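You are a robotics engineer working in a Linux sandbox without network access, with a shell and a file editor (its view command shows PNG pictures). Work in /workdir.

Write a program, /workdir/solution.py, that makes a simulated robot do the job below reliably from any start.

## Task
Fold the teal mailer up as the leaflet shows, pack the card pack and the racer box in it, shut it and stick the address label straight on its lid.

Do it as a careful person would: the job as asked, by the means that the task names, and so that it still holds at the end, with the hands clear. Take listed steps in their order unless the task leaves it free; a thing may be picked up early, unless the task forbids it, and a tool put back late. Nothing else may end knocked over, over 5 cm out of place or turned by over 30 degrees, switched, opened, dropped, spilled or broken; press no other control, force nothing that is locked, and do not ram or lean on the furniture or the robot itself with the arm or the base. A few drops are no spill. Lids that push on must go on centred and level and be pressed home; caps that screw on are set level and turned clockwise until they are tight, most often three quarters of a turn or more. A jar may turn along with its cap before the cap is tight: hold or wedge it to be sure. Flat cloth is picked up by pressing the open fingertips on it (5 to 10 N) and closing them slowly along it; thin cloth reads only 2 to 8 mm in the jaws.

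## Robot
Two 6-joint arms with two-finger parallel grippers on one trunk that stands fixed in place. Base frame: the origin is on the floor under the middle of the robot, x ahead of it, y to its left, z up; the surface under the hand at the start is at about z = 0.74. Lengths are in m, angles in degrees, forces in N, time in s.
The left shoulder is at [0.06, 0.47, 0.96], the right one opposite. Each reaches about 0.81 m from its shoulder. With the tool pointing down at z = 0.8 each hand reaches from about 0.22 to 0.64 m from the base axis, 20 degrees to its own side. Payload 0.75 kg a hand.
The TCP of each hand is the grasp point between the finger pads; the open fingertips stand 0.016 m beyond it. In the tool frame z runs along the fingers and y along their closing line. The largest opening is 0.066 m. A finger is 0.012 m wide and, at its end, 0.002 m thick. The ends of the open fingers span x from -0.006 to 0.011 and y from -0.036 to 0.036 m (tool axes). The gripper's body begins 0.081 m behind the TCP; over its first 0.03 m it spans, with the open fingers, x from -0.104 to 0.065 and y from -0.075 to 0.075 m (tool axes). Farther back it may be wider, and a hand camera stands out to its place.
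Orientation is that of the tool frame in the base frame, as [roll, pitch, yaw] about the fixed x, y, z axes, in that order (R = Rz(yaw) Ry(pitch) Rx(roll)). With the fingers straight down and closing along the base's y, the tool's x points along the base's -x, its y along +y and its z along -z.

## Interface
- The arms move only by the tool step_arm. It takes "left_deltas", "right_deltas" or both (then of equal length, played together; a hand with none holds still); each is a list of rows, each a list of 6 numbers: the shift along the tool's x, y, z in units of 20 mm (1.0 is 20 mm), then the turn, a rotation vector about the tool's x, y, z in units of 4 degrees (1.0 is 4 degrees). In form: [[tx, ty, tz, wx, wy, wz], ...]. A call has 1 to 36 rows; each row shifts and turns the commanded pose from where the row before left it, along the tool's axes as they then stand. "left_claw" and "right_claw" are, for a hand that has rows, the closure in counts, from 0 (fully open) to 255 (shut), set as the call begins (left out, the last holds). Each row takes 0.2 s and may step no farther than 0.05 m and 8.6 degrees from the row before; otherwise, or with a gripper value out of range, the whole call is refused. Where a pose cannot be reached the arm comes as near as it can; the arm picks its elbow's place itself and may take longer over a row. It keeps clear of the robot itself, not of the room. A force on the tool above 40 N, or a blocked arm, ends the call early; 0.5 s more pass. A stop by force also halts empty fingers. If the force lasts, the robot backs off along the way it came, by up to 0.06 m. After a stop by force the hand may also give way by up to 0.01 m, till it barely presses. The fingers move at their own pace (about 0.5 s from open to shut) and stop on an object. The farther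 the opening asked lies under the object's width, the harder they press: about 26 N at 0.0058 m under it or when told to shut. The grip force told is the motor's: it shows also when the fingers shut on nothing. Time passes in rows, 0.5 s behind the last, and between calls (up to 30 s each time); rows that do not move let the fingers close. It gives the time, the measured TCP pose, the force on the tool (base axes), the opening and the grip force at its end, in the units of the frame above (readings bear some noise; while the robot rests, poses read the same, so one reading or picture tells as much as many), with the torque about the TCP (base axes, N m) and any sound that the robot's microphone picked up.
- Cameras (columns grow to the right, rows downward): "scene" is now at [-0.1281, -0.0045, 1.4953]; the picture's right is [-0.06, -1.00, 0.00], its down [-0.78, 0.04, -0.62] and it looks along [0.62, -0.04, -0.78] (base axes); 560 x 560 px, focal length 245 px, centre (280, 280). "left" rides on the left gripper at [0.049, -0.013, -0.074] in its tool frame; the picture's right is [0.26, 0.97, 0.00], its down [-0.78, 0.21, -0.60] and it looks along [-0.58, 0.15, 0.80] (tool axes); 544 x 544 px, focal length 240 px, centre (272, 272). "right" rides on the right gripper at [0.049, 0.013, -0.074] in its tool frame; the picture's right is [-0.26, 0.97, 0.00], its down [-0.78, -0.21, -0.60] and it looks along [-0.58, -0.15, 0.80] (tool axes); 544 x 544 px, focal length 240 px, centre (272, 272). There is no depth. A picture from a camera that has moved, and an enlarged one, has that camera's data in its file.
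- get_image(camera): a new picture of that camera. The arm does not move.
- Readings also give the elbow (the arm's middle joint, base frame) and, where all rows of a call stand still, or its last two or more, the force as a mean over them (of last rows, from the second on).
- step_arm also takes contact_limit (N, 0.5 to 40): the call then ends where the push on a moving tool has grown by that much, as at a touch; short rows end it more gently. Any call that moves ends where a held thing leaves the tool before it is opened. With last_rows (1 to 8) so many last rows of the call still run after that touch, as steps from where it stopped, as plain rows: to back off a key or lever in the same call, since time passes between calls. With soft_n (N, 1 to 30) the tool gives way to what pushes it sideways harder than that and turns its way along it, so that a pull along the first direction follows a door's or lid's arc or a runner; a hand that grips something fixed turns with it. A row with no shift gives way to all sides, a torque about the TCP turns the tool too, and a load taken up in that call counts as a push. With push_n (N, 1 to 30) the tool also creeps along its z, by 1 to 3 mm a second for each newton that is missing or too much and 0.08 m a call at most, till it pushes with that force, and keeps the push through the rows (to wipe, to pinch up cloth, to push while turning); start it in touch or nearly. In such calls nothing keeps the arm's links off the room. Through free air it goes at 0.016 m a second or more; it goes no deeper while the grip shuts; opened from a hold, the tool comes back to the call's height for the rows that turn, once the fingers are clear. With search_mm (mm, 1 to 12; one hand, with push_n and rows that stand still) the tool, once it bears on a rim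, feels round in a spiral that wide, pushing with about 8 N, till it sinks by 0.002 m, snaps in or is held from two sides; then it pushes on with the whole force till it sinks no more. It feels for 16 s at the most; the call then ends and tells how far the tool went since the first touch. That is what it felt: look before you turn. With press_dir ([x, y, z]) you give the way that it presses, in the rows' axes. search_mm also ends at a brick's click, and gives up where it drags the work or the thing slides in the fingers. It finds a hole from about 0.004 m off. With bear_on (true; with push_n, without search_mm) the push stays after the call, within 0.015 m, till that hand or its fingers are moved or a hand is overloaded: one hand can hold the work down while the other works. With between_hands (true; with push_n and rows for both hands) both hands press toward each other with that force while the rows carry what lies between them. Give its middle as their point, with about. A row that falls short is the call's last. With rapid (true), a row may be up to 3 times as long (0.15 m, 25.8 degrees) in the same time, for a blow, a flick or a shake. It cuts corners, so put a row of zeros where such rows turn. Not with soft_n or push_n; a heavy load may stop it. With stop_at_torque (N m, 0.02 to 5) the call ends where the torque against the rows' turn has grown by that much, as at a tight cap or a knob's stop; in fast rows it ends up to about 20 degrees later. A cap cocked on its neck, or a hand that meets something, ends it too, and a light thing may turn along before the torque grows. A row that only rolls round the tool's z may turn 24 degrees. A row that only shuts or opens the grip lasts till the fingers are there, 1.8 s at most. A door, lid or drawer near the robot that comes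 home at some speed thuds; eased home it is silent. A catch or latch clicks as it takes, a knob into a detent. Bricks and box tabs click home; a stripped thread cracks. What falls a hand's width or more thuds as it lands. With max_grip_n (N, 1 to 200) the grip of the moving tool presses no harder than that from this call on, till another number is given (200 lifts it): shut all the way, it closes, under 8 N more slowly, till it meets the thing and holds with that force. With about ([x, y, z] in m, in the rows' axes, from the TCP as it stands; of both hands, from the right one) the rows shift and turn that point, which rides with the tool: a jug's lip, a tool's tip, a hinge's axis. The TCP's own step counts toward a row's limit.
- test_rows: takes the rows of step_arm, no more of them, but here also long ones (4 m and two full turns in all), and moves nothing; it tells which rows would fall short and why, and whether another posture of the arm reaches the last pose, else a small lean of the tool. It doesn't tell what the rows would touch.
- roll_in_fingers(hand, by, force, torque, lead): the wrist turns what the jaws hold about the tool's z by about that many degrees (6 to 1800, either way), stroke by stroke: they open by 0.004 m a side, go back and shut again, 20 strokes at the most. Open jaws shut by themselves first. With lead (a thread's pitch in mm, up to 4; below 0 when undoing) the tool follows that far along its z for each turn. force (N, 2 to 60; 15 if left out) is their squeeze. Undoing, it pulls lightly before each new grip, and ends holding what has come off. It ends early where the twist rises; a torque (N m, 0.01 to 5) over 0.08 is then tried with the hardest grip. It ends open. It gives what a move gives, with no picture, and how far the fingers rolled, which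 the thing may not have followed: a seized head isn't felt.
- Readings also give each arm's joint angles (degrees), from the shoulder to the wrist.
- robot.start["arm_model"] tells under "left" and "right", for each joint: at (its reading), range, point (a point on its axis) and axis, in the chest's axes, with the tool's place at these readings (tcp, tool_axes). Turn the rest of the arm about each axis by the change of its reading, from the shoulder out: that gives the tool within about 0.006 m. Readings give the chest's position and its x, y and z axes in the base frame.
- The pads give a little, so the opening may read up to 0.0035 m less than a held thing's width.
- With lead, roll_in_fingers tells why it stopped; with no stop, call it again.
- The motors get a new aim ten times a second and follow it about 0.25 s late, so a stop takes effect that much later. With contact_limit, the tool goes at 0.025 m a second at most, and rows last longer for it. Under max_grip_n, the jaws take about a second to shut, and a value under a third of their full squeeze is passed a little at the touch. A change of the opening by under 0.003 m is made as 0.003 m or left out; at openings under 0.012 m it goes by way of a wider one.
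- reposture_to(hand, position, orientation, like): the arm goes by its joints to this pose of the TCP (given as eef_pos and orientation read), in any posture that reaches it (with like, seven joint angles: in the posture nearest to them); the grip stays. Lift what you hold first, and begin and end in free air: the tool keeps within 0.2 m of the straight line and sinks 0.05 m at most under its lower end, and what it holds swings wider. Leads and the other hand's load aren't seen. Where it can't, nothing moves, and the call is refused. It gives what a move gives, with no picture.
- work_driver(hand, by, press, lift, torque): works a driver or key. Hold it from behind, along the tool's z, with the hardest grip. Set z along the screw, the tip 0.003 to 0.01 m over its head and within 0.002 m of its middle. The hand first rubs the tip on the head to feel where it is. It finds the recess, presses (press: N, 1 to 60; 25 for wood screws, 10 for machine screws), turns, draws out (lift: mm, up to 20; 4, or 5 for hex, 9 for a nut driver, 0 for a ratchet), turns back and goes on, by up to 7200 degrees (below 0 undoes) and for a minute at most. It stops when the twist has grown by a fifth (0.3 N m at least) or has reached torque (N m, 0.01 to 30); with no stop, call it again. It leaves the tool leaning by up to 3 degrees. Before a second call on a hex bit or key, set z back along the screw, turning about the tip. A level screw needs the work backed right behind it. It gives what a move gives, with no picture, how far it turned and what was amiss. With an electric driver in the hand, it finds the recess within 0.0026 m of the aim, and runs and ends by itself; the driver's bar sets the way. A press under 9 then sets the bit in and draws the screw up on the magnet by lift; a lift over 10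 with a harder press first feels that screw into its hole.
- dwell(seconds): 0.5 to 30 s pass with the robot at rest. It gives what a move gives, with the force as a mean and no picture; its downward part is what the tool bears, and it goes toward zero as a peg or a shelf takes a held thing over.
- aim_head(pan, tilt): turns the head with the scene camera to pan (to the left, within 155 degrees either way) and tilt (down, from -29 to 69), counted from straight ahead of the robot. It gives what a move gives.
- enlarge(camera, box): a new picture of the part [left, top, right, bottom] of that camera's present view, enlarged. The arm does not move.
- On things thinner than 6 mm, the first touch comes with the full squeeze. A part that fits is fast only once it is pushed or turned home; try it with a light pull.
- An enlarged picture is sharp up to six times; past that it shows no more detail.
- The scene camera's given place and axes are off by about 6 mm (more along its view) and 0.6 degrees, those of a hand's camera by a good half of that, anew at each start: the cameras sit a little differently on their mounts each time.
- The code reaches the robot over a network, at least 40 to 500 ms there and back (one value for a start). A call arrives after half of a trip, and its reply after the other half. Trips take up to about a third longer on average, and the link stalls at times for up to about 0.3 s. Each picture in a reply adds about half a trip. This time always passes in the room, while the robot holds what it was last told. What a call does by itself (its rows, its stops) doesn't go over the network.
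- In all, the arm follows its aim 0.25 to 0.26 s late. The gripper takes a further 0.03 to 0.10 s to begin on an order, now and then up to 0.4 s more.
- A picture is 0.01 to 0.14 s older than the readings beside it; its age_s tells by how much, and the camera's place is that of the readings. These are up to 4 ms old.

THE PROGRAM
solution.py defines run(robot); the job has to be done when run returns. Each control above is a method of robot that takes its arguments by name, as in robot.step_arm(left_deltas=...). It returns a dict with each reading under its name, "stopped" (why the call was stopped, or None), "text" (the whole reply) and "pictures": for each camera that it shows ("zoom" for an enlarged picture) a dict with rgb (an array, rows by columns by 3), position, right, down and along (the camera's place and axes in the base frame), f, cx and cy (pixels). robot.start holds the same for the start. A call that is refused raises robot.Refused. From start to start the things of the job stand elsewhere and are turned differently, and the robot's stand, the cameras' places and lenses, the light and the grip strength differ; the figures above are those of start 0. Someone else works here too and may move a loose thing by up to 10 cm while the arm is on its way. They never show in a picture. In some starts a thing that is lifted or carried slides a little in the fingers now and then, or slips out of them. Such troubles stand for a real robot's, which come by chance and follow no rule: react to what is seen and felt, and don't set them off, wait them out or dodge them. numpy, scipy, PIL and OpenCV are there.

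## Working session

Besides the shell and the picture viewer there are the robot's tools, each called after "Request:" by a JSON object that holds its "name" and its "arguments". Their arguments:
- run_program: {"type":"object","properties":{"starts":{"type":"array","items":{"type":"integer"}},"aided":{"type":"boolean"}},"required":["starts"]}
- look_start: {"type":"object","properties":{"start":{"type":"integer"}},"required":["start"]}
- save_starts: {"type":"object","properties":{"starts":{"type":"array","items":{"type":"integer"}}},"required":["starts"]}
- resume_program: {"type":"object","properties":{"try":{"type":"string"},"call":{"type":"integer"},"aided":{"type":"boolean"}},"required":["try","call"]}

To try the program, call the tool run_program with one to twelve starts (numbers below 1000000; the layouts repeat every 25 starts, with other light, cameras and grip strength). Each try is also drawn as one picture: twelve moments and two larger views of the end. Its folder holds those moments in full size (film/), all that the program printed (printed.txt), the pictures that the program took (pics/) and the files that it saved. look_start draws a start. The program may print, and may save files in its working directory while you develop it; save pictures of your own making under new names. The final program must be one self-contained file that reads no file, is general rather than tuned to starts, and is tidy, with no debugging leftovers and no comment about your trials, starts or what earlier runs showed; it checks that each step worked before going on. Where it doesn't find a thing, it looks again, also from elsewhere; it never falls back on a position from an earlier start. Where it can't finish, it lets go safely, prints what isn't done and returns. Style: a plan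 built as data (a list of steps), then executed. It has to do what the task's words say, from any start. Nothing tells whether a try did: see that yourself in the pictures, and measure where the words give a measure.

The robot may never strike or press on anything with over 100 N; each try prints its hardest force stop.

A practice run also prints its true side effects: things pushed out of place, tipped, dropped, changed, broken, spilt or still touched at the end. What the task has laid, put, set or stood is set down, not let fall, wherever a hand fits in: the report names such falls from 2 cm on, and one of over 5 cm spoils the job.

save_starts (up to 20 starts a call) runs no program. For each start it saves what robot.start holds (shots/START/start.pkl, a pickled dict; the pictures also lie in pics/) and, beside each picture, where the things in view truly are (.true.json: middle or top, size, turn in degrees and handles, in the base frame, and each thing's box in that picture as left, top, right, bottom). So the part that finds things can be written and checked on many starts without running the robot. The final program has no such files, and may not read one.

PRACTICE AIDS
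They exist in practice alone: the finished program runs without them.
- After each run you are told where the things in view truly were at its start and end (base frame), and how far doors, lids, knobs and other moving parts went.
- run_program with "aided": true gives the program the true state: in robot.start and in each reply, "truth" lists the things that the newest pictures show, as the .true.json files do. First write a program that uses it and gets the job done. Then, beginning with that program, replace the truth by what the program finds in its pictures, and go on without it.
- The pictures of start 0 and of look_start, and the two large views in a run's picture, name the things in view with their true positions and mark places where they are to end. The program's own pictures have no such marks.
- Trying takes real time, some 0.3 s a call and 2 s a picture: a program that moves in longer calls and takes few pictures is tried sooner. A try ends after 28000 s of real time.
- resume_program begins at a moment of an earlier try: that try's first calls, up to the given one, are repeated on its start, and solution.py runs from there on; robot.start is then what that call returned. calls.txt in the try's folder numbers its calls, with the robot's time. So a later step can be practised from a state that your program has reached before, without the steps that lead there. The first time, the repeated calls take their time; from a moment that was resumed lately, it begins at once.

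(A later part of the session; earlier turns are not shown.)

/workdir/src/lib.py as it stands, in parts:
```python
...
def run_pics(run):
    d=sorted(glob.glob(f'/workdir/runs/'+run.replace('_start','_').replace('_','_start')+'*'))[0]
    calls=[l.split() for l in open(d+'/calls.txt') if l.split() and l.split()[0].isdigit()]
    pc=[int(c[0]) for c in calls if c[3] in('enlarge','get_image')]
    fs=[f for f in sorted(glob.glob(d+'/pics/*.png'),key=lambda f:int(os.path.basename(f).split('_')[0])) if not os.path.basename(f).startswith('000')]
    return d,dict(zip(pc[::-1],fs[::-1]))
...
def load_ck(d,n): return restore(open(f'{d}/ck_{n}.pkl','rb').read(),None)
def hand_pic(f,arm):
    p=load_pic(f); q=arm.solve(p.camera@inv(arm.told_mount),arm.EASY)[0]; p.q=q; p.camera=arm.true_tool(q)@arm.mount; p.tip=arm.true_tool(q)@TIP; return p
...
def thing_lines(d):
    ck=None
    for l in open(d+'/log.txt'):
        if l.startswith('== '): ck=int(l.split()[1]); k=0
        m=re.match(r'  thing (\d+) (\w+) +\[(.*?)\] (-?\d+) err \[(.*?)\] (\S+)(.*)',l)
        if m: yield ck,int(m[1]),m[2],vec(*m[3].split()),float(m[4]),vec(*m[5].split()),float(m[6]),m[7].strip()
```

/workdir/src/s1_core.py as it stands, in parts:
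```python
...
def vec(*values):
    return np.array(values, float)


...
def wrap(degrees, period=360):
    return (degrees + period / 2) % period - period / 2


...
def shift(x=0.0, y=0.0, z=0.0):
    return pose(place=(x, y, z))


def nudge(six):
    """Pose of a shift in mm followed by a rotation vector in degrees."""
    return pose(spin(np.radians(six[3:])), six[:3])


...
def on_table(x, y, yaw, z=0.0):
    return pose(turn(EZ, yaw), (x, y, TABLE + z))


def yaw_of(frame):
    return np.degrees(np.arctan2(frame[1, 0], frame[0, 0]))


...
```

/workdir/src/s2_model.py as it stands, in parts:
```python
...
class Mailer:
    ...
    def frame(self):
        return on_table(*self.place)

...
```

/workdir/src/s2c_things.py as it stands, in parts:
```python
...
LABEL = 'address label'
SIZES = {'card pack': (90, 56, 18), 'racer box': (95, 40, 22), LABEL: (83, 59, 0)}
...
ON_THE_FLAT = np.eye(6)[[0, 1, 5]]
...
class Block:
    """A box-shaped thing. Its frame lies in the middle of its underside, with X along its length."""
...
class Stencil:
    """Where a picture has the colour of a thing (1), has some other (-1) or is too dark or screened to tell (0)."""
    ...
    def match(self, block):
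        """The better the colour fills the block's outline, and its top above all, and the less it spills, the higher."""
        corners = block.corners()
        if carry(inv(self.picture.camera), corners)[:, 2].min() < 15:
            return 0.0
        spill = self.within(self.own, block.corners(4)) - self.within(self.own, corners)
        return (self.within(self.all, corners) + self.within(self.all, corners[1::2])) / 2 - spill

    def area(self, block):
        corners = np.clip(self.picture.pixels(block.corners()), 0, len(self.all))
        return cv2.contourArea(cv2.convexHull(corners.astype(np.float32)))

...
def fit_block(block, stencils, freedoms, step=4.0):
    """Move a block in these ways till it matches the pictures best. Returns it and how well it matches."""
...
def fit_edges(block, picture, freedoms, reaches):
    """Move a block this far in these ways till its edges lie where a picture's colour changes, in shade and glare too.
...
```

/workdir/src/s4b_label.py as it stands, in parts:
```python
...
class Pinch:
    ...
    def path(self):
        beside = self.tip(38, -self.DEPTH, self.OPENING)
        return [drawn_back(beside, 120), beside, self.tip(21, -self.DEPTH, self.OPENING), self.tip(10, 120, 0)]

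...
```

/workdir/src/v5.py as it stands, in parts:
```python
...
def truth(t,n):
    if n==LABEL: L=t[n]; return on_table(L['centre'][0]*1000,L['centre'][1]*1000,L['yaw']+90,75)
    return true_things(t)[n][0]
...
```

View /workdir/v/a.png

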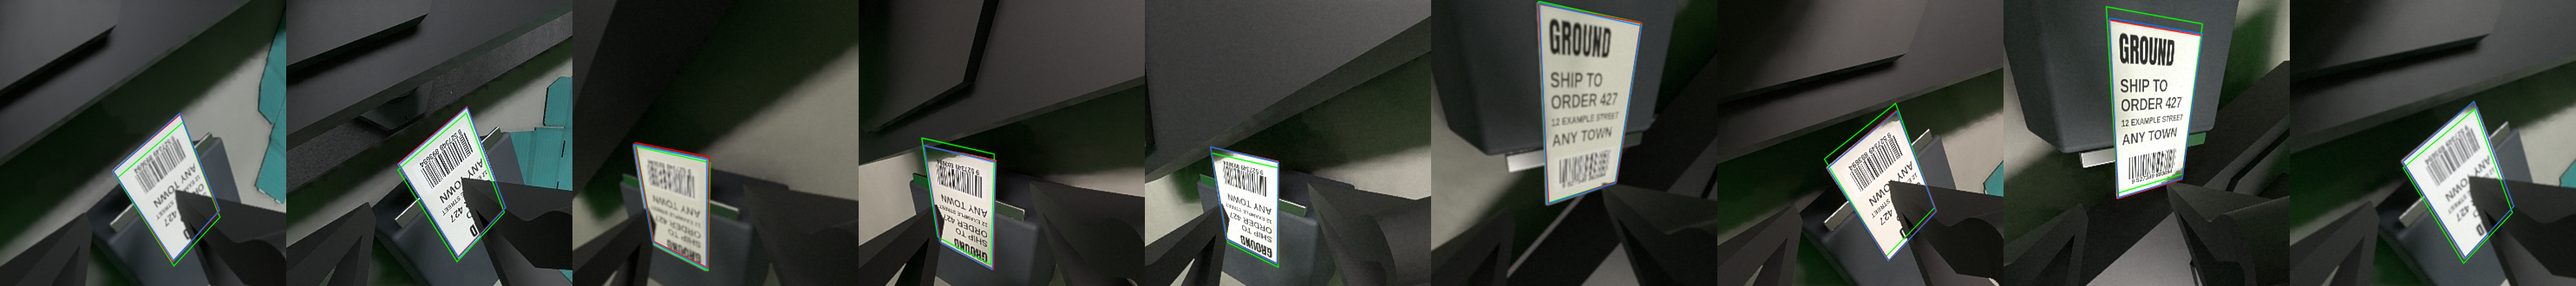

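```bash
cd /workdir/src; cat s1_core.py; grep -n "pinch" ../runs/08[78]*/log.txt | head -20
```

```text
"""Fold the teal mailer, pack it, shut it and label it.

Lengths are in mm and angles in degrees unless a name says otherwise. The mailer's own frame has its
origin under the middle of its floor, X towards the lid, Y to the left and Z up.
"""
import itertools
from contextlib import suppress
from functools import partial

import cv2
import numpy as np
from scipy.ndimage import binary_fill_holes, map_coordinates
from scipy.optimize import least_squares, minimize
from scipy.spatial.transform import Rotation

TABLE = 740.0
HANDS = ('left', 'right')
SIDE = {'left': 1, 'right': -1}
OTHER = {'left': 'right', 'right': 'left'}
EX, EY, EZ = np.eye(3)
inv = np.linalg.inv
norm = np.linalg.norm


class Setback(Exception):
    """A step went wrong in a way that another attempt may mend."""


class Slip(Setback):
    """What was between the fingers has left them."""


class Moved(Setback):
    """A thing is no longer where it was seen."""


class Stuck(Exception):
    """A step has failed too often."""


# ---------------------------------------------------------------- geometry

def vec(*values):
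    return np.array(values, float)


def sin(degrees):
    return np.sin(np.radians(degrees))


def cos(degrees):
    return np.cos(np.radians(degrees))


def wrap(degrees, period=360):
    return (degrees + period / 2) % period - period / 2


def unit(v):
    return np.asarray(v, float) / norm(v)


def spin(rotvec):
    """Rotation matrix of a rotation vector in radians."""
    return cv2.Rodrigues(np.asarray(rotvec, float))[0]


def rotvec_of(rotation):
    return Rotation.from_matrix(rotation[:3, :3]).as_rotvec()


def turn(axis, degrees):
    return spin(unit(axis) * np.radians(degrees))


def pose(rotation=np.eye(3), place=(0, 0, 0)):
    result = np.eye(4)
    result[:3, :3], result[:3, 3] = rotation, place
    return result


def shift(x=0.0, y=0.0, z=0.0):
    return pose(place=(x, y, z))


def nudge(six):
    """Pose of a shift in mm followed by a rotation vector in degrees."""
    return pose(spin(np.radians(six[3:])), six[:3])


def about(point, axis, degrees):
    rotation = turn(axis, degrees)
    return pose(rotation, point - rotation @ point)


def on_table(x, y, yaw, z=0.0):
    return pose(turn(EZ, yaw), (x, y, TABLE + z))


def yaw_of(frame):
    return np.degrees(np.arctan2(frame[1, 0], frame[0, 0]))


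def carry(frame, points):
    return np.asarray(points, float) @ frame[:3, :3].T + frame[:3, 3]


def gap(a, b):
    """Distance and angle between two poses."""
    return norm(a[:3, 3] - b[:3, 3]), np.degrees(norm(rotvec_of(a[:3, :3].T @ b[:3, :3])))


def between(a, b, share):
    rotation = a[:3, :3] @ spin(share * rotvec_of(a[:3, :3].T @ b[:3, :3]))
    return pose(rotation, a[:3, 3] + share * (b[:3, 3] - a[:3, 3]))


def pieces(a, b, stride, twist):
    distance, angle = gap(a, b)
    return max(1, int(np.ceil(max(distance / stride, angle / twist) - 1e-6)))


def attitude(lean_x, lean_y, camera):
    """Tool axes of a hand that leans towards X and Y by these angles, its camera on the side of this bearing."""
    z = -unit([np.tan(np.radians(lean_x)), np.tan(np.radians(lean_y)), 1])
    y = unit(np.cross(z, [cos(camera), sin(camera), 0]))
    return np.column_stack([np.cross(y, z), y, z])


# ---------------------------------------------------------------- arms

TIP = shift(3.7, 0, 16)            # the point between the ends of the fingers, in the tool frame
OPEN = 66.0


class Arm:
    """One arm: its kinematics, the errors found in them, and the lag that friction gives its joints."""

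    JOINTS = [0, 1, 3, 4, 5, 6]
    STIFFNESS = vec(110, 190, 170, 30, 60, 15) * 1000
    SAG = vec(0, 2.35, 1.3, 6, 3, 0)              # degrees for each metre that the hand's weight hangs out
    PLAY = vec(0.17, 0.01, -0.03, 0.15, 0.17, 0.19)
    EASY = np.radians([45, 15, 80, 0, 70, 0])

    def __init__(self, name, start):
        model = {key: np.array(value, float) for key, value in start['arm_model'][name].items()
                 if key in ('at', 'range', 'point', 'axis', 'tcp', 'tool_axes')}
        chest = vec(*start['chest position'])
        self.name = name
        self.zero = np.radians(model['at'][self.JOINTS])
        self.limits = np.radians(model['range'][self.JOINTS])
        self.points = (model['point'][self.JOINTS] + chest) * 1000
        self.axes = np.array([unit(axis) for axis in model['axis'][self.JOINTS]])
        self.tool = pose(Rotation.from_matrix(model['tool_axes'].T).as_matrix(), (model['tcp'] + chest) * 1000)
        self.base, self.offsets = np.eye(4), np.zeros(6)
        self.extra_sag, self.extra_play = np.zeros(6), np.zeros(6)
        self.read(start)
        self.mount = self.told_mount = inv(self.told) @ Picture(start['pictures'][name]).camera
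        self.asked = OPEN
        self.restart()

    def chain(self, q):
        """Tool pose and Jacobian at these joint angles."""
        frame, axes, points = np.eye(4), [], []
        for axis, point, angle in zip(self.axes, self.points, q - self.zero):
            axes.append(frame[:3, :3] @ axis)
            points.append(carry(frame, point))
            rotation = spin(axis * angle)
            frame = frame @ pose(rotation, point - rotation @ point)
        frame = frame @ self.tool
        return frame, np.vstack([np.cross(axes, frame[:3, 3] - np.array(points)).T, np.transpose(axes)])

    def solve(self, target, q):
        """Joint angles near q that give this tool pose, and what they miss it by."""
        weights = vec(1, 1, 1, 200, 200, 200)
        for _ in range(60):
            frame, jacobian = self.chain(q)
            error = np.r_[target[:3, 3] - frame[:3, 3], rotvec_of(target @ inv(frame))] * weights
            if norm(error) < 0.01:
                break
            jacobian = jacobian * weights[:, None]
            step = jacobian.T @ np.linalg.solve(jacobian @ jacobian.T + 10 * np.eye(6), error)
            q = q + step / max(1, np.abs(step).max() / 0.3)
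        return q, norm(error)

    def true_tool(self, q):
        return self.base @ self.chain(q + self.offsets)[0]

    @property
    def tip(self):
        return self.true_tool(self.q) @ TIP

    @property
    def flipped(self):
        return self.q[4] < 0

    def joints_for(self, tip, near=None, flipped=False):
        """Motor angles that bring the fingertips to this pose: near the given ones, or with the wrist bent this way."""
        q, miss = self.solve(inv(self.base) @ tip @ inv(TIP), self.EASY if near is None else near + self.offsets)
        if near is None:
            q = wrap(q, 2 * np.pi)
            if (q[4] < 0) != flipped:
                q = self.solve(inv(self.base) @ tip @ inv(TIP),
                               wrap(q * vec(1, 1, 1, 1, -1, 1) + vec(0, 0, 0, np.pi, 0, np.pi), 2 * np.pi))[0]
        q = q - self.offsets
        if miss > 1 or np.minimum(q - self.limits[:, 0], self.limits[:, 1] - q).min() < np.radians(1):
            raise Setback(f'the {self.name} hand cannot reach {tip[:3, 3].round()}')
        return q

    def halfway(self, q):
        """The posture between the present one and q in which the tool is on its straight way."""
        middle, place = (self.q + q) / 2, (self.chain(self.q)[0] + self.chain(q)[0])[:3, 3] / 2
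        for _ in range(20):
            frame, jacobian = self.chain(middle)
            middle[:3] += 0.3 * np.linalg.solve(jacobian[:3, :3], place - frame[:3, 3])
        return middle

    def reaches(self, *path, flipped=False):
        q = None
        try:
            for tip in path:
                q = self.joints_for(tip, q, flipped)
        except Setback:
            return False
        return True

    def read(self, reply):
        reading = {key[len(self.name) + 1:]: value for key, value in reply.items() if key.startswith(self.name + '_')}
        rotation = Rotation.from_euler('xyz', reading['orientation'], degrees=True).as_matrix()
        self.told = pose(rotation, vec(*reading['eef_pos']) * 1000)
        self.q = self.solve(self.told, np.radians(reading['joint angles'])[self.JOINTS])[0]
        self.force = vec(*reading.get('mean force', reading['force']))
        self.width = reading['width'] * 1000

    def restart(self, command=None):
        """Take the present place as the goal. After a stop the robot does so too, and makes up for the arm's weight."""
        self.command = self.told if command is None else command
        self.bias = self.lag(self.q)[0] * (command is None)
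        self.aim = self.solve(self.command, self.q)[0] + self.bias
        self.goal, self.push, self.synced = self.tip, np.zeros(3), command is not None

    def command_for(self, aim):
        return self.chain(aim - self.bias)[0]

    def lag(self, q):
        """By how much the joints hang under their aims, and by how much more friction holds them back."""
        frame, jacobian = self.chain(q)
        lever = (jacobian[2] - 120 * np.cross(jacobian[3:].T, frame[:3, 2])[:, 2]) / 1000
        return (np.radians(self.SAG * lever) + self.extra_sag,
                np.radians(self.PLAY + 1.6 * np.abs(lever)) + self.extra_play)

    def aims_along(self, path, force):
        """Motor aims that lead the fingertips along the path in spite of friction, pushing with this force."""
        sag, play = self.lag(self.q)
        drag = np.clip((self.aim - self.q - sag) / play, -1, 1)
        q, aims, self.run = self.q, [], np.zeros(6)
        for tip in path:
            step = self.joints_for(tip, q) - q
            q = q + step
            self.run = np.where(step * self.run < 0, step, self.run + step)
            drag = np.clip(drag + step / np.radians(0.04), -1, 1)
            sag, play = self.lag(q)
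            aims.append(q + sag + play * drag + self.chain(q)[1][:3].T @ force / self.STIFFNESS)
        return aims

    def learn_lag(self):
        """After a move through free air, note by how much each joint has stayed behind its aim."""
        sag, play = self.lag(self.q)
        way = np.sign(self.run) * (np.abs(self.run) > np.radians(0.08))
        surprise = np.clip(self.aim - self.q - sag - play * way, -0.01, 0.01) * np.abs(way)
        self.extra_sag = np.clip(self.extra_sag + 0.4 * surprise, -0.02, 0.02)
        self.extra_play = np.clip(self.extra_play + 0.06 * surprise * way, -0.001, 0.004)


class Rig:
    """Both arms and the cameras, moved by true fingertip poses."""

    def __init__(self, robot):
        self.robot = robot
        self.arm = {hand: Arm(hand, robot.start) for hand in HANDS}
        self.head, self.view, self.clicks, self.stopped = np.eye(4), None, 0, []

    def call(self, control, **arguments):
        try:
            reply = getattr(self.robot, control)(**arguments)
        except self.robot.Refused as refusal:
            raise Setback(f'{control} was refused: {refusal}')
        if 'left_eef_pos' in reply:
            for arm in self.arm.values():
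                arm.read(reply)
        self.clicks += str(reply.get('heard')).count('click')
        return reply

    @staticmethod
    def in_step(starts, goals, stride, twist):
        """Cut the hands' ways through their goals into equally many short pieces."""
        ways = {hand: [starts[hand]] for hand in goals}
        for i in range(max(map(len, goals.values()))):
            ends = {hand: (ways[hand][-1], goals[hand][min(i, len(goals[hand]) - 1)]) for hand in goals}
            count = max(pieces(*pair, stride, twist) for pair in ends.values())
            for hand, pair in ends.items():
                ways[hand] += [between(*pair, (k + 1) / count) for k in range(count)]
        return ways

    def move(self, goals, stride=25.0, width=None, force=None, free=False, rest=1, carrying=False, **options):
        """Lead the fingertips straight through their goals, a stride in each fifth of a second.

        goals, width and force are given by hand; free says that the move ends in free air. Unless something is
        being carried, the move goes on when card slips out of the fingers.
        """
        goals = {hand: goal if isinstance(goal, list) else [goal] for hand, goal in goals.items()}
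        pushes = {hand: (force or {}).get(hand, np.zeros(3)) if hand in goals else arm.push for hand, arm in self.arm.items()}
        waiting = {hand: arm.goal for hand, arm in self.arm.items() if hand not in goals}
        ways = self.in_step({hand: self.arm[hand].goal for hand in goals}, goals, stride, 6.5)
        aims = {hand: self.arm[hand].aims_along(way[1:], pushes[hand]) for hand, way in ways.items()}
        joints = np.hstack([[self.arm[hand].aim, *aims[hand]] for hand in goals])
        joints = np.vstack([np.linspace(a, b, int(np.degrees(np.abs(b - a).max()) / 10) + 2)[1:]
                            for a, b in zip(joints, joints[1:])])
        commands = self.in_step({hand: self.arm[hand].command for hand in goals},
                                {hand: [self.arm[hand].command_for(aim) for aim in joints[:, 6 * i:6 * i + 6]]
                                 for i, hand in enumerate(goals)}, 49, 8.4)
        try:
            self.play({hand: way + way[-1:] * rest for hand, way in commands.items()}, width or {}, options)
        except Slip:
            if carrying:
                raise
            if waiting:
                self.move(waiting, force=pushes)
            reached = np.argmin([sum(sum(gap(way[i], self.arm[hand].tip)) for hand, way in ways.items())
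                                 for i in range(max(map(len, ways.values())) - 1)])
            return self.move({hand: way[reached + 1:] for hand, way in ways.items()}, stride, width, force, free, rest,
                             **options)
        for hand in goals:
            arm = self.arm[hand]
            arm.command, arm.aim, arm.goal, arm.push = commands[hand][-1], aims[hand][-1], ways[hand][-1], pushes[hand]
            if free and arm.synced:
                arm.learn_lag()

    @staticmethod
    def rows(way):
        steps = [inv(a) @ b for a, b in zip(way, way[1:])]
        return [np.r_[step[:3, 3] / 20, np.degrees(rotvec_of(step)) / 4].tolist() for step in steps]

    def allows(self, hand, path):
        """Whether the robot, which keeps clear of its own body, would let the hand travel to this path and along it."""
        arm = self.arm[hand]
        if not arm.reaches(*path, flipped=arm.flipped):
            return False
        aims = arm.aims_along(self.routes({hand: path[0]}, 20)[hand] + path[1:], np.zeros(3))
        way = [arm.command, *map(arm.command_for, aims)]
        return 'every row is in reach' in self.call('test_rows', **{f'{hand}_deltas': self.rows(way)})['text']

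    def play(self, commands, width, options):
        rows = {hand: self.rows(way) for hand, way in commands.items()}
        claws = {f'{hand}_claw': int(round(255 * (1 - opening / OPEN))) for hand, opening in width.items()}
        for hand, opening in width.items():
            self.arm[hand].asked = opening
        for first in range(0, max(map(len, rows.values())), 36):
            deltas = {f'{hand}_deltas': rows[hand][first:first + 36] for hand in rows}
            reply = self.call('step_arm', **deltas, **claws, **options)
            trouble = reply['stopped'] or next((key for key in reply if 'out of reach' in key), None)
            if trouble:
                note('trouble', {hand: (np.degrees(self.arm[hand].q).round(), gap(self.arm[hand].told, commands[hand][min(first + 36, len(commands[hand]) - 1)])) for hand in rows})  # dev
                self.stopped = list(rows)
                for arm in self.arm.values():
                    arm.restart()
                raise (Slip if 'held thing' in trouble else Setback)(f'a move was stopped: {trouble}')

    def grip(self, hand, width, rest=4, **options):
        self.play({hand: [self.arm[hand].command] * (rest + 1)}, {hand: width}, options)

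    def settle(self, *hands, within=0.7):
        for _ in range(3):
            late = {hand: self.arm[hand].goal for hand in hands
                    if gap(self.arm[hand].tip, self.arm[hand].goal)[0] > within}
            if not late:
                break
            self.move(late, free=True)

    def insist(self, hand, push, most, within=2.5):
        """Push harder and harder, up to this many newtons, till the fingertips have got to their goal."""
        arm = self.arm[hand]
        for _ in range(4):
            short = (arm.goal - arm.tip)[:3, 3]
            note('insist', short.round(1), push.round(1))  # dev
            if norm(short) < within:
                break
            jacobian = arm.chain(arm.q)[1][:3]
            push = push + 0.7 * np.linalg.solve(jacobian / arm.STIFFNESS @ jacobian.T, short)
            push = push * min(1, most / norm(push))
            self.move({hand: arm.goal}, force={hand: push}, rest=2)
        return push

    def routes(self, goals, twist):
        """Straight ways to these poses on which the hands turn as their joints allow, by so many degrees a step."""
        ends = {hand: (self.arm[hand].q, self.arm[hand].joints_for(goal, flipped=self.arm[hand].flipped))
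                for hand, goal in goals.items()}
        count = max(int(np.degrees(np.abs(b - a).max()) / twist) + 1 for a, b in ends.values())
        ways = {}
        for hand, (a, b) in ends.items():
            arm, ways[hand] = self.arm[hand], []
            for share in np.linspace(0, 1, count + 1)[1:]:
                place = between(arm.goal, goals[hand], share)[:3, 3]
                ways[hand].append(pose((arm.true_tool(a + share * (b - a)) @ TIP)[:3, :3], place))
        return ways

    def travel(self, goals, width=None, **options):
        """Take the hands through free air to these poses."""
        self.move(self.routes(goals, 6), width=width, free=True, **{'stride': 35} | options)

    def reposture(self, hand, q):
        arm = self.arm[hand]
        tool = arm.chain(q)[0]
        self.call('reposture_to', hand=hand, position=(tool[:3, 3] / 1000).tolist(),
                  orientation=Rotation.from_matrix(tool[:3, :3]).as_euler('xyz', degrees=True).tolist(),
                  like=np.insert(np.degrees(q), 2, 0).tolist())
        arm.restart(tool)

    def anchor(self, hand, tip, flipped=False):
        """Go to a pose in free air by its absolute place, after which the robot's aim is known exactly.

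        A wrist that bends over to its other side would swing the hand far out, so that is done in two halves.
        """
        arm = self.arm[hand]
        q = arm.joints_for(tip, flipped=flipped)
        if flipped != arm.flipped:
            with suppress(Setback):
                self.reposture(hand, arm.halfway(q))
        self.reposture(hand, q)

    def enter(self, hand, path):
        """Go to the start of a path with the wrist bent the way that lets the hand follow it, if there is one."""
        for flipped in (False, True):
            if self.arm[hand].reaches(*path, flipped=flipped):
                self.anchor(hand, path[0], flipped)
                return True
        return False

    def picture(self, camera):
        picture = Picture(self.call('get_image', camera=camera)['pictures'][camera])
        if camera in HANDS:
            arm = self.arm[camera]
            picture.q, picture.camera = arm.q, arm.true_tool(arm.q) @ arm.mount
        else:
            picture.camera, self.view = picture.camera @ self.head, picture
        return picture

    def close_up(self, point, span):
        """The head's view of this many millimetres round a point."""
        size = len(self.view.rgb)
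        half = min(span * self.view.focal / carry(inv(self.view.camera), point)[2], size) / 2
        middle = np.clip(self.view.pixels(point), half, size - half)
        box = np.r_[middle - half, middle + half].astype(int).tolist()
        picture = Picture(self.call('enlarge', camera='scene', box=box)['pictures']['zoom'])
        picture.camera = self.view.camera
        return picture

    def correct_head(self, camera):
        self.head, self.view.camera = self.head @ inv(self.view.camera) @ camera, camera


class Picture:
    """A picture with the pose and lens of its camera."""

    def __init__(self, data):
        self.rgb = np.asarray(data['rgb'], np.float32)
        self.focal, self.centre = data['f'], vec(data['cx'], data['cy'])
        axes = np.column_stack([data['right'], data['down'], data['along']])
        self.camera = pose(Rotation.from_matrix(axes).as_matrix(), vec(*data['position']) * 1000)
        smooth = cv2.GaussianBlur(self.rgb, (0, 0), 0.6)
        red, green, blue = smooth.transpose(2, 0, 1)
        self.hsv = cv2.cvtColor(smooth, cv2.COLOR_RGB2HSV).transpose(2, 0, 1)
        self.light = green
        self.teal = (np.minimum(green, 1.3 * blue) + np.minimum(blue, 1.3 * green)) / 2 - red
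        self.tint = (np.minimum(green, blue) - red) / (np.maximum(green, blue) + 15)
        card = (self.tint > 0.25).astype(np.uint8)
        self.dim = 0.55 * np.percentile(green, 85)
        plain = (np.maximum(red, green) > self.dim) & (self.tint < 0.12)
        self.evidence = (card * 1.0 - plain * (1 - cv2.dilate(card, np.ones((7, 7)))))[::2, ::2]

    def pixels(self, points, camera=None):
        local = carry(inv(self.camera if camera is None else camera), points)
        return local[..., :2] / np.maximum(local[..., 2:], 1.0) * self.focal + self.centre

    def rays(self, pixels):
        flat = (np.asarray(pixels) - self.centre) / self.focal
        return np.concatenate([flat, np.ones_like(flat[..., :1])], -1) @ self.camera[:3, :3].T

    @staticmethod
    def sample(layer, pixels, outside=np.nan):
        return map_coordinates(layer, [pixels[..., 1] - 0.5, pixels[..., 0] - 0.5], order=1, cval=outside)
../runs/087_start14/log.txt:15:pinch -1 False [6, 4]
../runs/087_start15/log.txt:15:pinch -1 False [8, -2]
../runs/087_start20/log.txt:15:pinch 1 False [40, -9]
../runs/087_start33/log.txt:39:pinch 1 False [8, -15]
../runs/087_start5/log.txt:15:pinch 1 False [12, -21]
../runs/088_start20/log.txt:15:pinch 1 False [40, -9]
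../runs/088_start20/log.txt:21:pinch 1 False [40, -9]
../runs/088_start20/log.txt:27:pinch 1 False [40, -9]
../runs/088_start20/log.txt:33:pinch 1 False [40, -9]
../runs/088_start33/log.txt:35:pinch -1 False [10, -12]
../runs/088_start5/log.txt:15:pinch 1 False [12, -21]
../runs/088_start8/log.txt:36:pinch -1 False [2, -18]
```

```bash
cd /workdir/src; cat s3_cal.py s5_plan.py d0_dev.py
```

```text
# ---------------------------------------------------------------- calibration on the flat blank

FINGER_CORNERS = np.array([(x, y, 16.0) for y in (33.2, -33.2) for x in (8.9, -1.5)])
SURVEY = [(0, 10, 180), (-15, 30, 130), (10, 35, 90), (20, 15, 40), (-25, 10, 20), (-30, 30, 100), (0, 40, 170),
          (15, 20, 220), (-20, 5, 260), (-30, 15, 190), (0, 5, 110)]


def finger_corners(pictures, mount):
    """Pixels of the corners of the open fingertips, which stay dark while the background changes."""
    brightest = np.max([picture.rgb.max(2) for picture in pictures], 0)
    found = []
    for ends in FINGER_CORNERS.reshape(2, 2, 3):
        a, b, root = pictures[0].pixels([*ends, ends.mean(0) * (1, 1.1, -0.25)], mount)
        left, top = ((a + b) / 2 - 60).astype(int)
        window = cv2.resize(brightest[top:top + 120, left:left + 120], None, fx=4, fy=4, interpolation=cv2.INTER_CUBIC)
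        dark = (window < np.percentile(window, (8, 70)).mean()).astype(np.uint8)
        contour = max(cv2.findContours(dark, cv2.RETR_EXTERNAL, cv2.CHAIN_APPROX_NONE)[0], key=cv2.contourArea)
        rim = (contour[:, 0] + 0.5) / 4 + (left, top)
        along = unit(b - a)
        ahead = vec(along[1], -along[0]) * np.sign(vec(along[1], -along[0]) @ (a - root))
        first, second = rim[np.argmax(rim @ (ahead - 0.6 * along))], rim[np.argmax(rim @ (ahead + 0.3 * along))]
        across, back = ((rim - (first + second) / 2) @ np.column_stack([along, -ahead])).T
        lines = []
        for chosen in ((np.abs(across) < 0.3 * norm(b - a)) & (back < 4),
                       (np.abs(norm(rim - first, axis=1) - 17) < 11) & (back > 3) & (across < 0),
                       (np.abs(norm(rim - second, axis=1) - 17) < 11) & (back > 3) & (across > 0)):
            if chosen.sum() < 10:
                return None
            middle = rim[chosen].mean(0)
            normal = np.linalg.svd(rim[chosen] - middle, full_matrices=False)[2][1]
            lines.append(np.r_[normal, -normal @ middle])
        found += [crossing[:2] / crossing[2] for crossing in np.cross(lines[0], lines[1:])]
    return np.array(found)


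def survey_poses(arm, blank):
    """Fingertip poses from which the hand's camera sees the blank at many attitudes."""
    side, middle = SIDE[arm.name], carry(blank.frame, (40, 0, 0))
    for lean_x, lean_y, camera in SURVEY:
        axes = attitude(lean_x, side * lean_y, side * camera)
        gaze = axes @ arm.mount[:3, 2]
        place = middle - 90 * gaze * (1, 1, 0) + (0, 0, 100)
        for back in range(0, 200, 20):
            tip = pose(axes, (np.clip(place[0] - back, 290, 450), place[1] + side * back, place[2]))
            if arm.reaches(shift(20, -side * 20) @ tip) and arm.reaches(tip):
                yield tip
                break


def fit_arm(arm, views, corners=None):
    """Find the arm's base, joint offsets and camera mount from pictures whose true camera poses are known."""
    spread = np.r_[[15, 15, 5, 0.5, 0.5, 2], [2.5] * 6, [4, 4, 4, 0.4, 0.4, 0.4]]
    pivot = shift(320, 0, TABLE)

    def apply(x):
        arm.base, arm.offsets = pivot @ nudge(x[:6]) @ inv(pivot), np.radians(x[6:12])
        arm.mount = arm.told_mount @ nudge(x[12:])

    def residuals(x):
        apply(x)
        parts = []
        for picture, information in views:
            error = inv(picture.camera) @ arm.true_tool(picture.q) @ arm.mount
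            doubt = inv(information + np.eye(6) * 1e-3) + np.diag(vec(0.35, 0.35, 0.35, 0.08, 0.08, 0.08) ** 2)
            parts.append(np.linalg.cholesky(inv(doubt)).T @ np.r_[error[:3, 3], np.degrees(rotvec_of(error))])
        if corners is not None:
            parts.append((views[0][0].pixels(FINGER_CORNERS, arm.mount) - corners).ravel() / 0.6)
        return np.concatenate(parts + [x / spread])

    result = least_squares(residuals, np.zeros(18), x_scale=spread, loss='soft_l1', f_scale=2, max_nfev=15)
    return np.sqrt((residuals(result.x)[:6 * len(views)].reshape(-1, 6) ** 2).mean(1))


def calibrate_arm(rig, hand, blank):
    arm, pictures, views = rig.arm[hand], [], []
    for tip in list(survey_poses(arm, blank)):
        rig.travel({hand: tip})
        picture = rig.picture(hand)
        pictures.append(picture)
        information = fit_camera(blank, picture, (30, 20, 12, 6, 4, 3) if len(views) > 1 else (45, 35, 25, 18, 12, 6, 4, 3))
        if information is not None:
            views.append((picture, information))
            if len(views) < 4:
                fit_arm(arm, views)
                arm.goal = arm.tip
    if len(views) < 6:
        raise Setback(f'the {hand} camera has seen too little of the mailer')
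    corners = finger_corners(pictures, arm.told_mount)
    misfits = fit_arm(arm, views, corners)
    note(hand, len(pictures), misfits.round(1), np.degrees(arm.offsets).round(2), (inv(arm.told_mount) @ arm.mount)[:3, 3].round(1), None if corners is None else np.abs(pictures[0].pixels(FINGER_CORNERS, arm.mount) - corners).max().round(1))  # dev
    arm.goal = arm.tip
    if np.median(misfits) > 2.5:
        raise Setback('the mailer did not lie still')


# ---------------------------------------------------------------- getting ready

def find_blank(job):
    """Park the hands, find the flat mailer and learn from it how the head's camera really sits."""
    rig = job.rig
    job.park(*HANDS)
    rig.call('aim_head', pan=GAZES[-1][0], tilt=GAZES[-1][1])
    blank = job.elsewhere(lambda: find_flat(rig.picture('scene')))
    picture = rig.close_up(carry(blank.frame, (80, 0, 0)), 620)
    blank = refine(blank, [picture], [], (20, 12, 7, 4))
    if fit_camera(blank, picture, (6, 4, 3)) is None:
        raise Setback('the flat mailer is not seen well')
    rig.correct_head(picture.camera)
    job.mailer = blank


def measure_arm(job, hand):
    try:
        calibrate_arm(job.rig, hand, job.mailer)
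    finally:
        job.park(hand)
        picture = job.rig.close_up(carry(job.mailer.frame, (80, 0, 0)), 700)
        before, job.mailer = job.mailer, refine(climb(rove(job.mailer, [picture]), [picture]), [picture], [])
    if gap(before.frame, job.mailer.frame)[0] > 2:
        raise Moved('the mailer has been moved')
    job.finished.add(f'{hand} arm')


def survey(job):
    """Measure from the arms' own origin from now on, and choose where on the table each part of the work is done."""
    rig, middle = job.rig, job.mailer.frame[:3, 3]
    drift = np.mean([middle - carry(arm.base, middle) for arm in rig.arm.values()], 0)[:2]
    for arm in rig.arm.values():
        arm.base, arm.goal = shift(*drift) @ arm.base, shift(*drift) @ arm.goal
    rig.correct_head(shift(*drift) @ rig.view.camera)
    job.mailer = job.mailer.changed((*drift, 0))
    see_label(job)
    job.feeder_yaw = yaw_of(job.label.frame)
    job.obstacles = [(outline_of(feeder_corners(job.label)), 50), (job.elsewhere(lambda: find_board(rig.picture('scene'))), 20)]
    feeder, board = job.obstacles[0][0][:, 1].max(), job.obstacles[1][0][:, 1].min()
    flat = max(min(0, board - 245), min(feeder + 245, (feeder + board) / 2))
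    left = min(flat, max(board - 265, feeder + 245, -100))
    job.places = {'back ear': vec(297, flat, -flat / 9), 'back wall': vec(395, flat, 0), 'front wall': vec(426, flat, -15),
                  'left side': vec(385, left, 0), 'right side': vec(380, np.clip(feeder + 395, flat, 140), 0),
                  'packing': vec(392, np.clip(board - 240, -10, 20), 0), 'lid': vec(392, 20, 0)}
    note('survey', drift, feeder, board, [int(p[1]) for p in job.places.values()])  # dev


# ---------------------------------------------------------------- the plan

class Step:
    """One item of the plan.

    done(job, attempts) tells whether it holds, and act(job, attempts) tries to bring that about once the steps that
    it needs hold. folds gives the angles at which it should leave creases, or None if the mailer is not to be looked at.
    """

    def __init__(self, name, act, done, folds=(), needs=(), tries=4):
        self.name, self.act, self.done, self.needs, self.tries = name, act, done, needs, tries
        self.folds = None if folds is None else dict(folds)


def doing(action, *arguments):
    return lambda job, attempts: action(job, *arguments)


def noted(mark):
    return lambda job, attempts: mark in job.finished


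def folded(least, *creases):
    return lambda job, attempts: all(job.mailer.angles[name] >= least - 2 * attempts for name in creases)


def placed(work):
    def done(job, attempts):
        miss = job.mailer.place - job.places[work]
        slack = max(1.0 if job.mailer.angles['front wall'] > 60 else 1.35, attempts / 3)
        return norm(miss[:2]) < 9 * slack and abs(miss[2]) < 3.5 * slack

    return Step(f'slide the mailer into place for the {work}', lambda job, attempts: slide(job, job.places[work]), done, tries=12)


def handle(end, place):
    ear = f'left {end} ear'
    return Step(f'raise the {ear} as a handle', doing(raise_handle, end),
                lambda job, attempts: job.mailer.angles[ear] > 30 or job.mailer.angles[f'{end} wall'] > 30,
                {ear: 55}, [place], 6)


def wall(end, angle, seconds, rest, least, needs):
    return Step(f'fold the {end} wall', lambda job, attempts: crease_wall(job, end, min(angle + 3 * attempts, 164), seconds),
                folded(least, f'{end} wall'), {f'{end} wall': rest, f'left {end} ear': 3}, needs)


def side(hand, place):
    ears = [f'{hand} {end} ear' for end in END]
    tuck_in = Step(f'fold the {hand} ears in', doing(fold_ears, hand), folded(74, *ears), dict.fromkeys(ears, 86), [place])
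    roll = Step(f'roll the {hand} side wall over the ears till its tabs click', doing(fold_side, hand),
                lambda job, attempts: job.mailer.angles[f'{hand} outer wall'] > 82 and (job.clicks[hand] >= 2 or attempts >= 4),
                dict.fromkeys(['front wall', 'back wall', *ears, *(f'{hand} {part}' for part in SIDE_PARTS)], 90),
                [tuck_in, place], 6)
    return Step(f'press the {hand} side wall home', doing(press_side, hand),
                lambda job, attempts: f'{hand} side' in job.finished and job.mailer.angles[f'{hand} outer wall'] > 82, needs=[roll])


def build_plan():
    far, askew, front = placed('back ear'), placed('front wall'), placed('lid')
    wings = [Step(f'fold the {hand} wing of the lid', doing(fold_wing, hand), folded(82, f'{hand} wing'),
                  {f'{hand} wing': 88}, [front]) for hand in HANDS]
    tuck = Step('fold the tuck flap', doing(crease_tuck, 116, 1), folded(42, 'tuck flap'), {'tuck flap': 60}, [front])
    shut = Step('shut the lid', doing(shut_lid), folded(85, 'lid'), {'lid': 90, 'tuck flap': 90}, [tuck, *wings, front])
    room = Step('make room for the fingers at the feeder', doing(turn_feeder), label_is_free, None)
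    take = Step('take the label off its feeder', doing(take_label), lambda job, attempts: job.grasp is not None, None, [room])
    return [
        Step('find the flat mailer', doing(find_blank), lambda job, attempts: job.mailer is not None, None),
        *(Step(f'measure the {hand} arm', doing(measure_arm, hand), noted(f'{hand} arm'), None) for hand in HANDS),
        Step('find the board and the feeder', doing(survey), lambda job, attempts: bool(job.places)),
        wall('back', 130, 3, 60, 40, [handle('back', far), far]),
        wall('back', 158, 10, 91, 85, [placed('back wall')]),
        wall('front', 158, 10, 91, 85, [handle('front', askew), askew]),
        *(side(hand, placed(f'{hand} side')) for hand in HANDS),
        *(Step(f'pack the {name}', doing(pack, name), partial(is_packed, name=name), needs=[placed('packing')], tries=6)
          for name in BERTHS),
        shut,
        Step('lay the label on the lid', doing(lay_label), lambda job, attempts: label_on_lid(job) is not None, needs=[shut, take]),
        Step('press the label down', doing(press_label), noted('label')),
    ]


def achieve(job, step):
    """Work at a step till it holds. An attempt that is given up because a thing was moved counts for little."""
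    attempts = 0.0
    while not step.done(job, int(attempts)):
        if attempts >= step.tries:
            raise Stuck(f'could not {step.name}')
        for need in step.needs:
            achieve(job, need)
        job.begin(step, attempts)  # dev
        in_doubt = False
        try:
            step.act(job, int(attempts))
            attempts += 1
        except Setback as setback:
            print(f'{step.name}: {setback}')
            note('SETBACK', setback)  # dev
            job.recover()
            attempts += 0.25 if isinstance(setback, Moved) else 1
            in_doubt = True
        if step.folds is not None:
            job.look(step.folds, in_doubt)


def let_go_of_all(job):
    with suppress(Setback):
        if job.grasp is not None:
            return_label(job)
    with suppress(Setback):
        job.recover()


def run(robot):
    job, plan = Job(robot), build_plan()
    for index, step in enumerate(plan):
        try:
            achieve(job, step)
        except (Setback, Stuck) as trouble:
            let_go_of_all(job)
            print(f'Stopped: {trouble}. Not done:', '; '.join(step.name for step in plan[index:]))
            return
    print('The mailer is folded, packed, shut and labelled.')


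# ---- dev layer
import pickle, os, time
np.set_printoptions(precision=2, suppress=True, linewidth=220)
LOG = open('log.txt', 'w') if not os.environ.get('OFFLINE') else None
def note(*a): print(*a, file=LOG, flush=True)
def short(n): return ''.join(x[0] for x in n.split())
class Spy:
    def __init__(s, robot, n=0):
        s._r = robot; s.start = robot.start; s.Refused = robot.Refused; s.n = n; s.truth = {}; s.now = {}; s.fresh = set(); s.eat(robot.start); s.last = robot.start
    def eat(s, r):
        if r.get('truth'):
            s.now = {x['name'].replace('teal mailer ', '').replace('lid wing', 'wing'): x for x in r['truth']}
            for k, x in s.now.items():
                if k in s.truth and k not in PANELS and 'centre' in x and 'centre' in s.truth[k]:
                    d = (vec(*x['centre']) - s.truth[k]['centre']) * 1000
                    if norm(d) > 15 and k != LABEL: note('   jump', s.n, k, d.round(), round(x.get('yaw', 0) - s.truth[k].get('yaw', 0)), 'tilt', x.get('tilt'))
            s.truth.update(s.now); s.fresh |= set(s.now)
    def __getattr__(s, k):
        f = getattr(s._r, k)
        def g(**a):
            s.n += 1; r = f(**a); s.eat(r); s.last = r if 'clock' in r and 'left_eef_pos' in r else s.last
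            if r.get('stopped'): note('STOP', s.n, r['stopped'][:110])
            for kk, v in r.items():
                if not ('times; it has' in kk or kk.startswith(('left_', 'right_', 'chest', 'head', 'left joints', 'right joints', 'stopped')) or kk in ('text', 'clock', 'truth', 'pictures', 'arm_model', 'stops so far', 'taken')): note('NOTE', s.n, kk, ':', v)
            return r
        return g
    def angles(s):
        return ' '.join(f"{short(k)}={x['now']:.0f}" for k, x in s.now.items() if 'now' in x and abs(x['now']) > 1.5)
    def mailer(s):
        m = s.truth['teal mailer']
        return Mailer(m['centre'][0] * 1000, m['centre'][1] * 1000, m['yaw'] + 90, {k: x['now'] for k, x in s.truth.items() if k in PANELS and 'now' in x})
def true_things(t):
    out = {}
    for n, extra in (('card pack', 90), ('racer box', 0), (LABEL, 90)):
        if n in t: x = t[n]; out[n] = Block(on_table(x['centre'][0] * 1000, x['centre'][1] * 1000, x['yaw'] + extra, x['centre'][2] * 1000 - SIZES[n][2] / 2 - TABLE), SIZES[n])
    return out
KINDS = (Arm, Rig, Mailer, Job, Block, Picture, Pinch)
def plain(o):
    if isinstance(o, Picture): return ('@', 'Picture', dict(camera=o.camera, focal=o.focal, centre=o.centre, rgb=[0] * len(o.rgb)))
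    if isinstance(o, KINDS): return ('@', type(o).__name__, plain({k: v for k, v in o.__dict__.items() if k != 'robot'}))
    if isinstance(o, dict): return {k: plain(v) for k, v in o.items()}
    return o
def full(o):
    if isinstance(o, tuple) and len(o) == 3 and isinstance(o[0], str) and o[0] == '@':
        x = object.__new__(globals()[o[1]]); x.__dict__.update(full(o[2])); return x
    if isinstance(o, dict): return {k: full(v) for k, v in o.items()}
    return o
def save(job):
    r = job.rig.robot; pickle.dump((plain(job), r.n, r.truth), open(f'ck_{r.n}.pkl', 'wb'))
def restore(blob, robot):
    j, n, truth = pickle.loads(blob); job = full(j); job.rig.robot = None
    for a in job.rig.arm.values(): a.__dict__.setdefault('bias', np.zeros(6)); a.__dict__.setdefault('push', np.zeros(3))
    job.rig.__dict__.setdefault('stopped', []); job.__dict__.setdefault('finger_room', 6.0); job.__dict__.setdefault('feeder_yaw', job.label and yaw_of(job.label.frame))
    if robot is not None:
        job.rig.robot = Spy(robot, n); job.rig.robot.truth = truth | job.rig.robot.truth
    return job
def guarded(f):
    def run(robot):
        try: f(restore(CK, robot) if CK else Job(Spy(robot)))
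        except Exception:
            import traceback; note("\n".join(l[:170] for l in traceback.format_exc().splitlines() if "^^" not in l and "~~" not in l)[-900:])
    return run
COUNT = {}; MOST = [5]; SNAP = [False]; UNTIL = [99]; T0 = time.time()
def _snap(job, h, X=None, span=220):
    job.rig.close_up(job.rig.arm[h].tip[:3, 3] if X is None else X, span); R = job.rig.robot
    if X is None and LABEL in R.now: L = R.now[LABEL]; note('  snap', R.n, *[L.get(k) for k in ('centre', 'yaw', 'tilt')], job.rig.arm[h].tip[:3, 3].round(), job.rig.arm[h].force.round())
def _say(job, h='right', panel='floor', outward=EZ):
    R = job.rig.robot; a = job.rig.arm[h]
    if SNAP[0]:
        job.snap(h, carry(job.mailer.frame, (0, 0, 60)), 420); m = R.mailer(); t = a.tip; t = t @ shift(0, np.sign(t[:3, 1] @ outward) * a.width / 2, 0)
        note('  say', R.n, f"{R.angles()} at {(m.place).round()} tip {carry(inv(m.frames()[list(PANELS).index(panel)]),t[:3,3]).round(1)} F {a.force.round()} w {a.width:.1f}")
def _begin(job, step, attempts):
    R = job.rig.robot; COUNT[step.name] = COUNT.get(step.name, 0) + 1
    if COUNT[step.name] > (MOST[0] if 'slide' not in step.name else 12): raise Stuck('dev limit')
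    save(job); note(f'== {R.n} t{R.last.get("clock"):.0f} r{time.time()-T0:.0f} {step.name} #{attempts}')
def _seen(job, pictures, m):
    R = job.rig.robot
    if pictures: pickle.dump(dict(cams=[p.camera for p in pictures], job=plain(job), seen=m and plain(m), truth=R.truth), open(f'look_{R.n}.pkl', 'wb'))
    if m is None: return
    t = R.mailer() if 'teal mailer' in R.truth else m
    note('look' if pictures else ' glance', R.n, m.place.round(), (m.place - t.place).round(), ' '.join(f"{short(k)}={v:.0f}" + (f"/{t.angles[k]:.0f}" if k in R.fresh and abs(v - t.angles[k]) > 2.5 else '' if k in R.fresh else '?') for k, v in m.angles.items() if (abs(v) > 4 or abs(t.angles[k]) > 4) and (v != 90 or k in R.fresh and abs(t.angles[k] - 90) > 5)))
    R.fresh = set()
def _seen_thing(job, name, b, *more):
    R = job.rig.robot; t = true_things(R.truth).get(name, b); drift = (job.mailer.place - R.mailer().place) if 'teal mailer' in R.truth else vec(0, 0, 0)
    note('  thing', R.n, name[:5], b.frame[:3, 3].round(), round(yaw_of(b.frame)), 'err', ((b.frame - t.frame)[:3, 3] - (*drift[:2], 0)).round(1), round(wrap(yaw_of(b.frame) - yaw_of(t.frame) - drift[2], 180), 1), *[np.round(x, 2) for x in more])
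Job.say, Job.snap, Job.begin, Job.seen, Job.seen_thing = _say, _snap, _begin, _seen, _seen_thing
@guarded
def run(job):
    plan = build_plan()
    for job.index in range(getattr(job, 'index', 0), min(len(plan), UNTIL[0])):
        try: achieve(job, plan[job.index])
        except (Setback, Stuck) as trouble:
            note('GAVE UP', trouble); let_go_of_all(job); return
    save(job); note('DONE', job.rig.robot.n, job.rig.robot.last.get('clock'), round(time.time() - T0))
```

```bash
cd /workdir/src; grep -n "fit_edges" s*.py; cat > t7.py <<'E'
from lib import *
import sys,time
rg=np.random.default_rng(0)
for d in sorted(glob.glob('/workdir/runs/08[2-8]*')):
    if not os.path.exists(d+'/log.txt'): continue
    L=list(thing_lines(d)); name=os.path.basename(d)
    try: _,P=run_pics(name)
    except Exception: continue
    n=0
    for ck,call,what,pos,yaw,err,eyaw,more in L:
        if what!='addre' or abs(pos[2]-815)>0.5 or not os.path.exists(f'{d}/ck_{ck}.pkl'): continue
        f=P.get(call) or P.get(call-1); job=load_ck(d,ck); truth=Block(on_table(*(pos-err)[:2],yaw-eyaw,75),SIZES[LABEL])
        kind=f.split('_')[-1][:-4]
        if kind=='zoom': last=Block(on_table(*pos[:2],yaw,75),SIZES[LABEL]); continue
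        n+=1
        if n>1: continue
        p=hand_pic(f,job.rig.arm['right']); S=Stencil(p,LABEL)
        def e(b): return f"{(b.frame-truth.frame)[:2,3].round(0)}{wrap(yaw_of(b.frame)-yaw_of(truth.frame)):.0f}"
        def fill(b): return S.match(b)/(1+S.area(b))
        out=[]
        for k in range(2):
            g=Block(last.frame@nudge(vec(*rg.uniform(-1,1,2),0,0,0,0)),last.size)
            b2,m2=fit_edges(g,p,ON_THE_FLAT,vec(8,8,4)); out.append(f'{e(b2)} {m2:.2f}/{fill(b2):.2f}')
        b3,m3=fit_block(last,[S],ON_THE_FLAT)
        bad=[]
        for s in ((25,0),(0,25),(-20,-20),(14,-14)):
            b,m=fit_edges(Block(last.frame@shift(*s),last.size),p,ON_THE_FLAT,vec(8,8,4)); bad.append(f'{m:.2f}/{fill(b):.2f}')
        print(name[:3],name[-2:],*out,'| block',e(b3),round(m3,2),'| bad',*bad)
E
OMP_NUM_THREADS=1 python3 t7.py
```

```text
s2c_things.py:108:def fit_edges(block, picture, freedoms, reaches):
s4_job.py:577:    thing, seen = fit_edges(thing, rig.picture('left'), ON_THE_FLAT, vec(8, 8, 4))
s4_job.py:612:        held, seen = fit_edges(Block(arm.tip @ inv(hold), thing.size), rig.picture('left'), np.eye(6)[[0, 2, 4]], vec(20, 6, 8))
s4b_label.py:88:    pinch.label, seen = fit_edges(job.label, rig.picture('right'), ON_THE_FLAT, vec(8, 8, 4))
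082 13 [1. 0.]1 0.77/0.81 [1. 0.]1 0.77/0.81 | block [1. 0.]1 0.81 | bad 0.54/0.47 0.47/0.11 0.28/-0.12 0.38/0.38
084 35 [3. 0.]0 0.63/0.78 [ 3. -0.]0 0.63/0.78 | block [ 3. -0.]0 0.79 | bad 0.47/0.43 0.44/0.11 0.23/-0.03 0.35/0.37
084 44 [2. 2.]1 0.76/0.78 [2. 2.]1 0.76/0.78 | block [2. 2.]2 0.79 | bad 0.51/0.43 0.45/0.18 0.24/-0.01 0.35/0.36
084 47 [ 1. -0.]-0 0.77/0.81 [ 1. -0.]-0 0.77/0.81 | block [ 1. -0.]-0 0.81 | bad 0.51/0.47 0.45/0.13 0.25/-0.07 0.40/0.37
085 28 [-1.  1.]-0 0.73/0.95 [1. 0.]-0 0.67/0.92 | block [-1.  1.]-0 0.95 | bad 0.54/0.67 0.43/0.24 0.34/0.20 0.33/0.55
085 29 [1. 1.]-0 0.68/0.78 [1. 1.]-0 0.68/0.77 | block [2. 1.]0 0.8 | bad 0.51/0.45 0.51/0.15 0.32/0.22 0.40/0.34
085 33 [3. 1.]0 0.91/0.87 [3. 1.]0 0.91/0.87 | block [6. 0.]1 0.94 | bad 0.55/0.66 0.51/-0.02 0.41/0.30 0.34/0.47
085 34 [ 1. -0.]0 0.65/0.74 [ 1. -0.]0 0.65/0.74 | block [1. 0.]2 0.75 | bad 0.49/0.38 0.43/0.14 0.25/0.11 0.32/0.27
085 37 [2. 0.]1 0.83/0.93 [2. 0.]1 0.83/0.93 | block [2. 0.]0 0.94 | bad 0.58/0.69 0.50/0.15 0.34/0.23 0.35/0.54
085 41 [2. 0.]-0 0.65/0.76 [2. 0.]-0 0.65/0.76 | block [3. 0.]-0 0.79 | bad 0.48/0.44 0.48/0.21 0.33/-0.13 0.35/0.37
087 14 [-5.  1.]0 0.75/0.77 [-5.  1.]1 0.75/0.77 | block [-5.  1.]1 0.77 | bad 0.49/0.42 0.50/-0.06 0.26/0.15 0.32/0.29
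087 15 [-3.  2.]0 0.67/0.75 [-3.  2.]0 0.67/0.75 | block [-2.  2.]1 0.77 | bad 0.48/0.42 0.49/0.03 0.42/0.23 0.33/0.36
087 20 [-2.  1.]0 0.59/0.82 [-2.  1.]0 0.59/0.82 | block [-2. -1.]0 0.93 | bad 0.42/0.63 0.44/0.24 0.33/0.28 0.37/0.55
087 33 [4. 1.]1 0.78/0.74 [4. 1.]1 0.78/0.74 | block [ 5. -0.]0 0.77 | bad 0.52/0.60 0.44/0.09 0.36/0.04 0.40/0.27
087 t5 [-4.  1.]-1 0.83/0.87 [-4.  1.]-1 0.83/0.86 | block [-4.  1.]-1 0.88 | bad 0.50/0.45 0.45/0.24 0.32/0.16 0.33/0.33
088 20 [-0. -0.]1 0.61/0.96 [-0. -0.]1 0.61/0.95 | block [-1.  0.]-0 0.98 | bad 0.35/0.77 0.33/0.33 0.35/0.35 0.28/0.53
088 33 [4. 1.]1 0.73/0.72 [4. 1.]1 0.73/0.72 | block [5. 1.]1 0.72 | bad 0.50/0.39 0.46/0.06 0.32/0.26 0.33/0.39
088 t5 [-4.  1.]-1 0.91/0.95 [-4.  1.]-1 0.91/0.95 | block [-3.  1.]-1 0.95 | bad 0.47/0.71 0.43/0.42 0.39/0.17 0.33/0.39
088 t8 [-4.  2.]1 0.64/0.74 [-4.  2.]1 0.62/0.74 | block [-4.  2.]1 0.74 | bad 0.46/0.38 0.48/0.08 0.35/0.27 0.33/0.28
```

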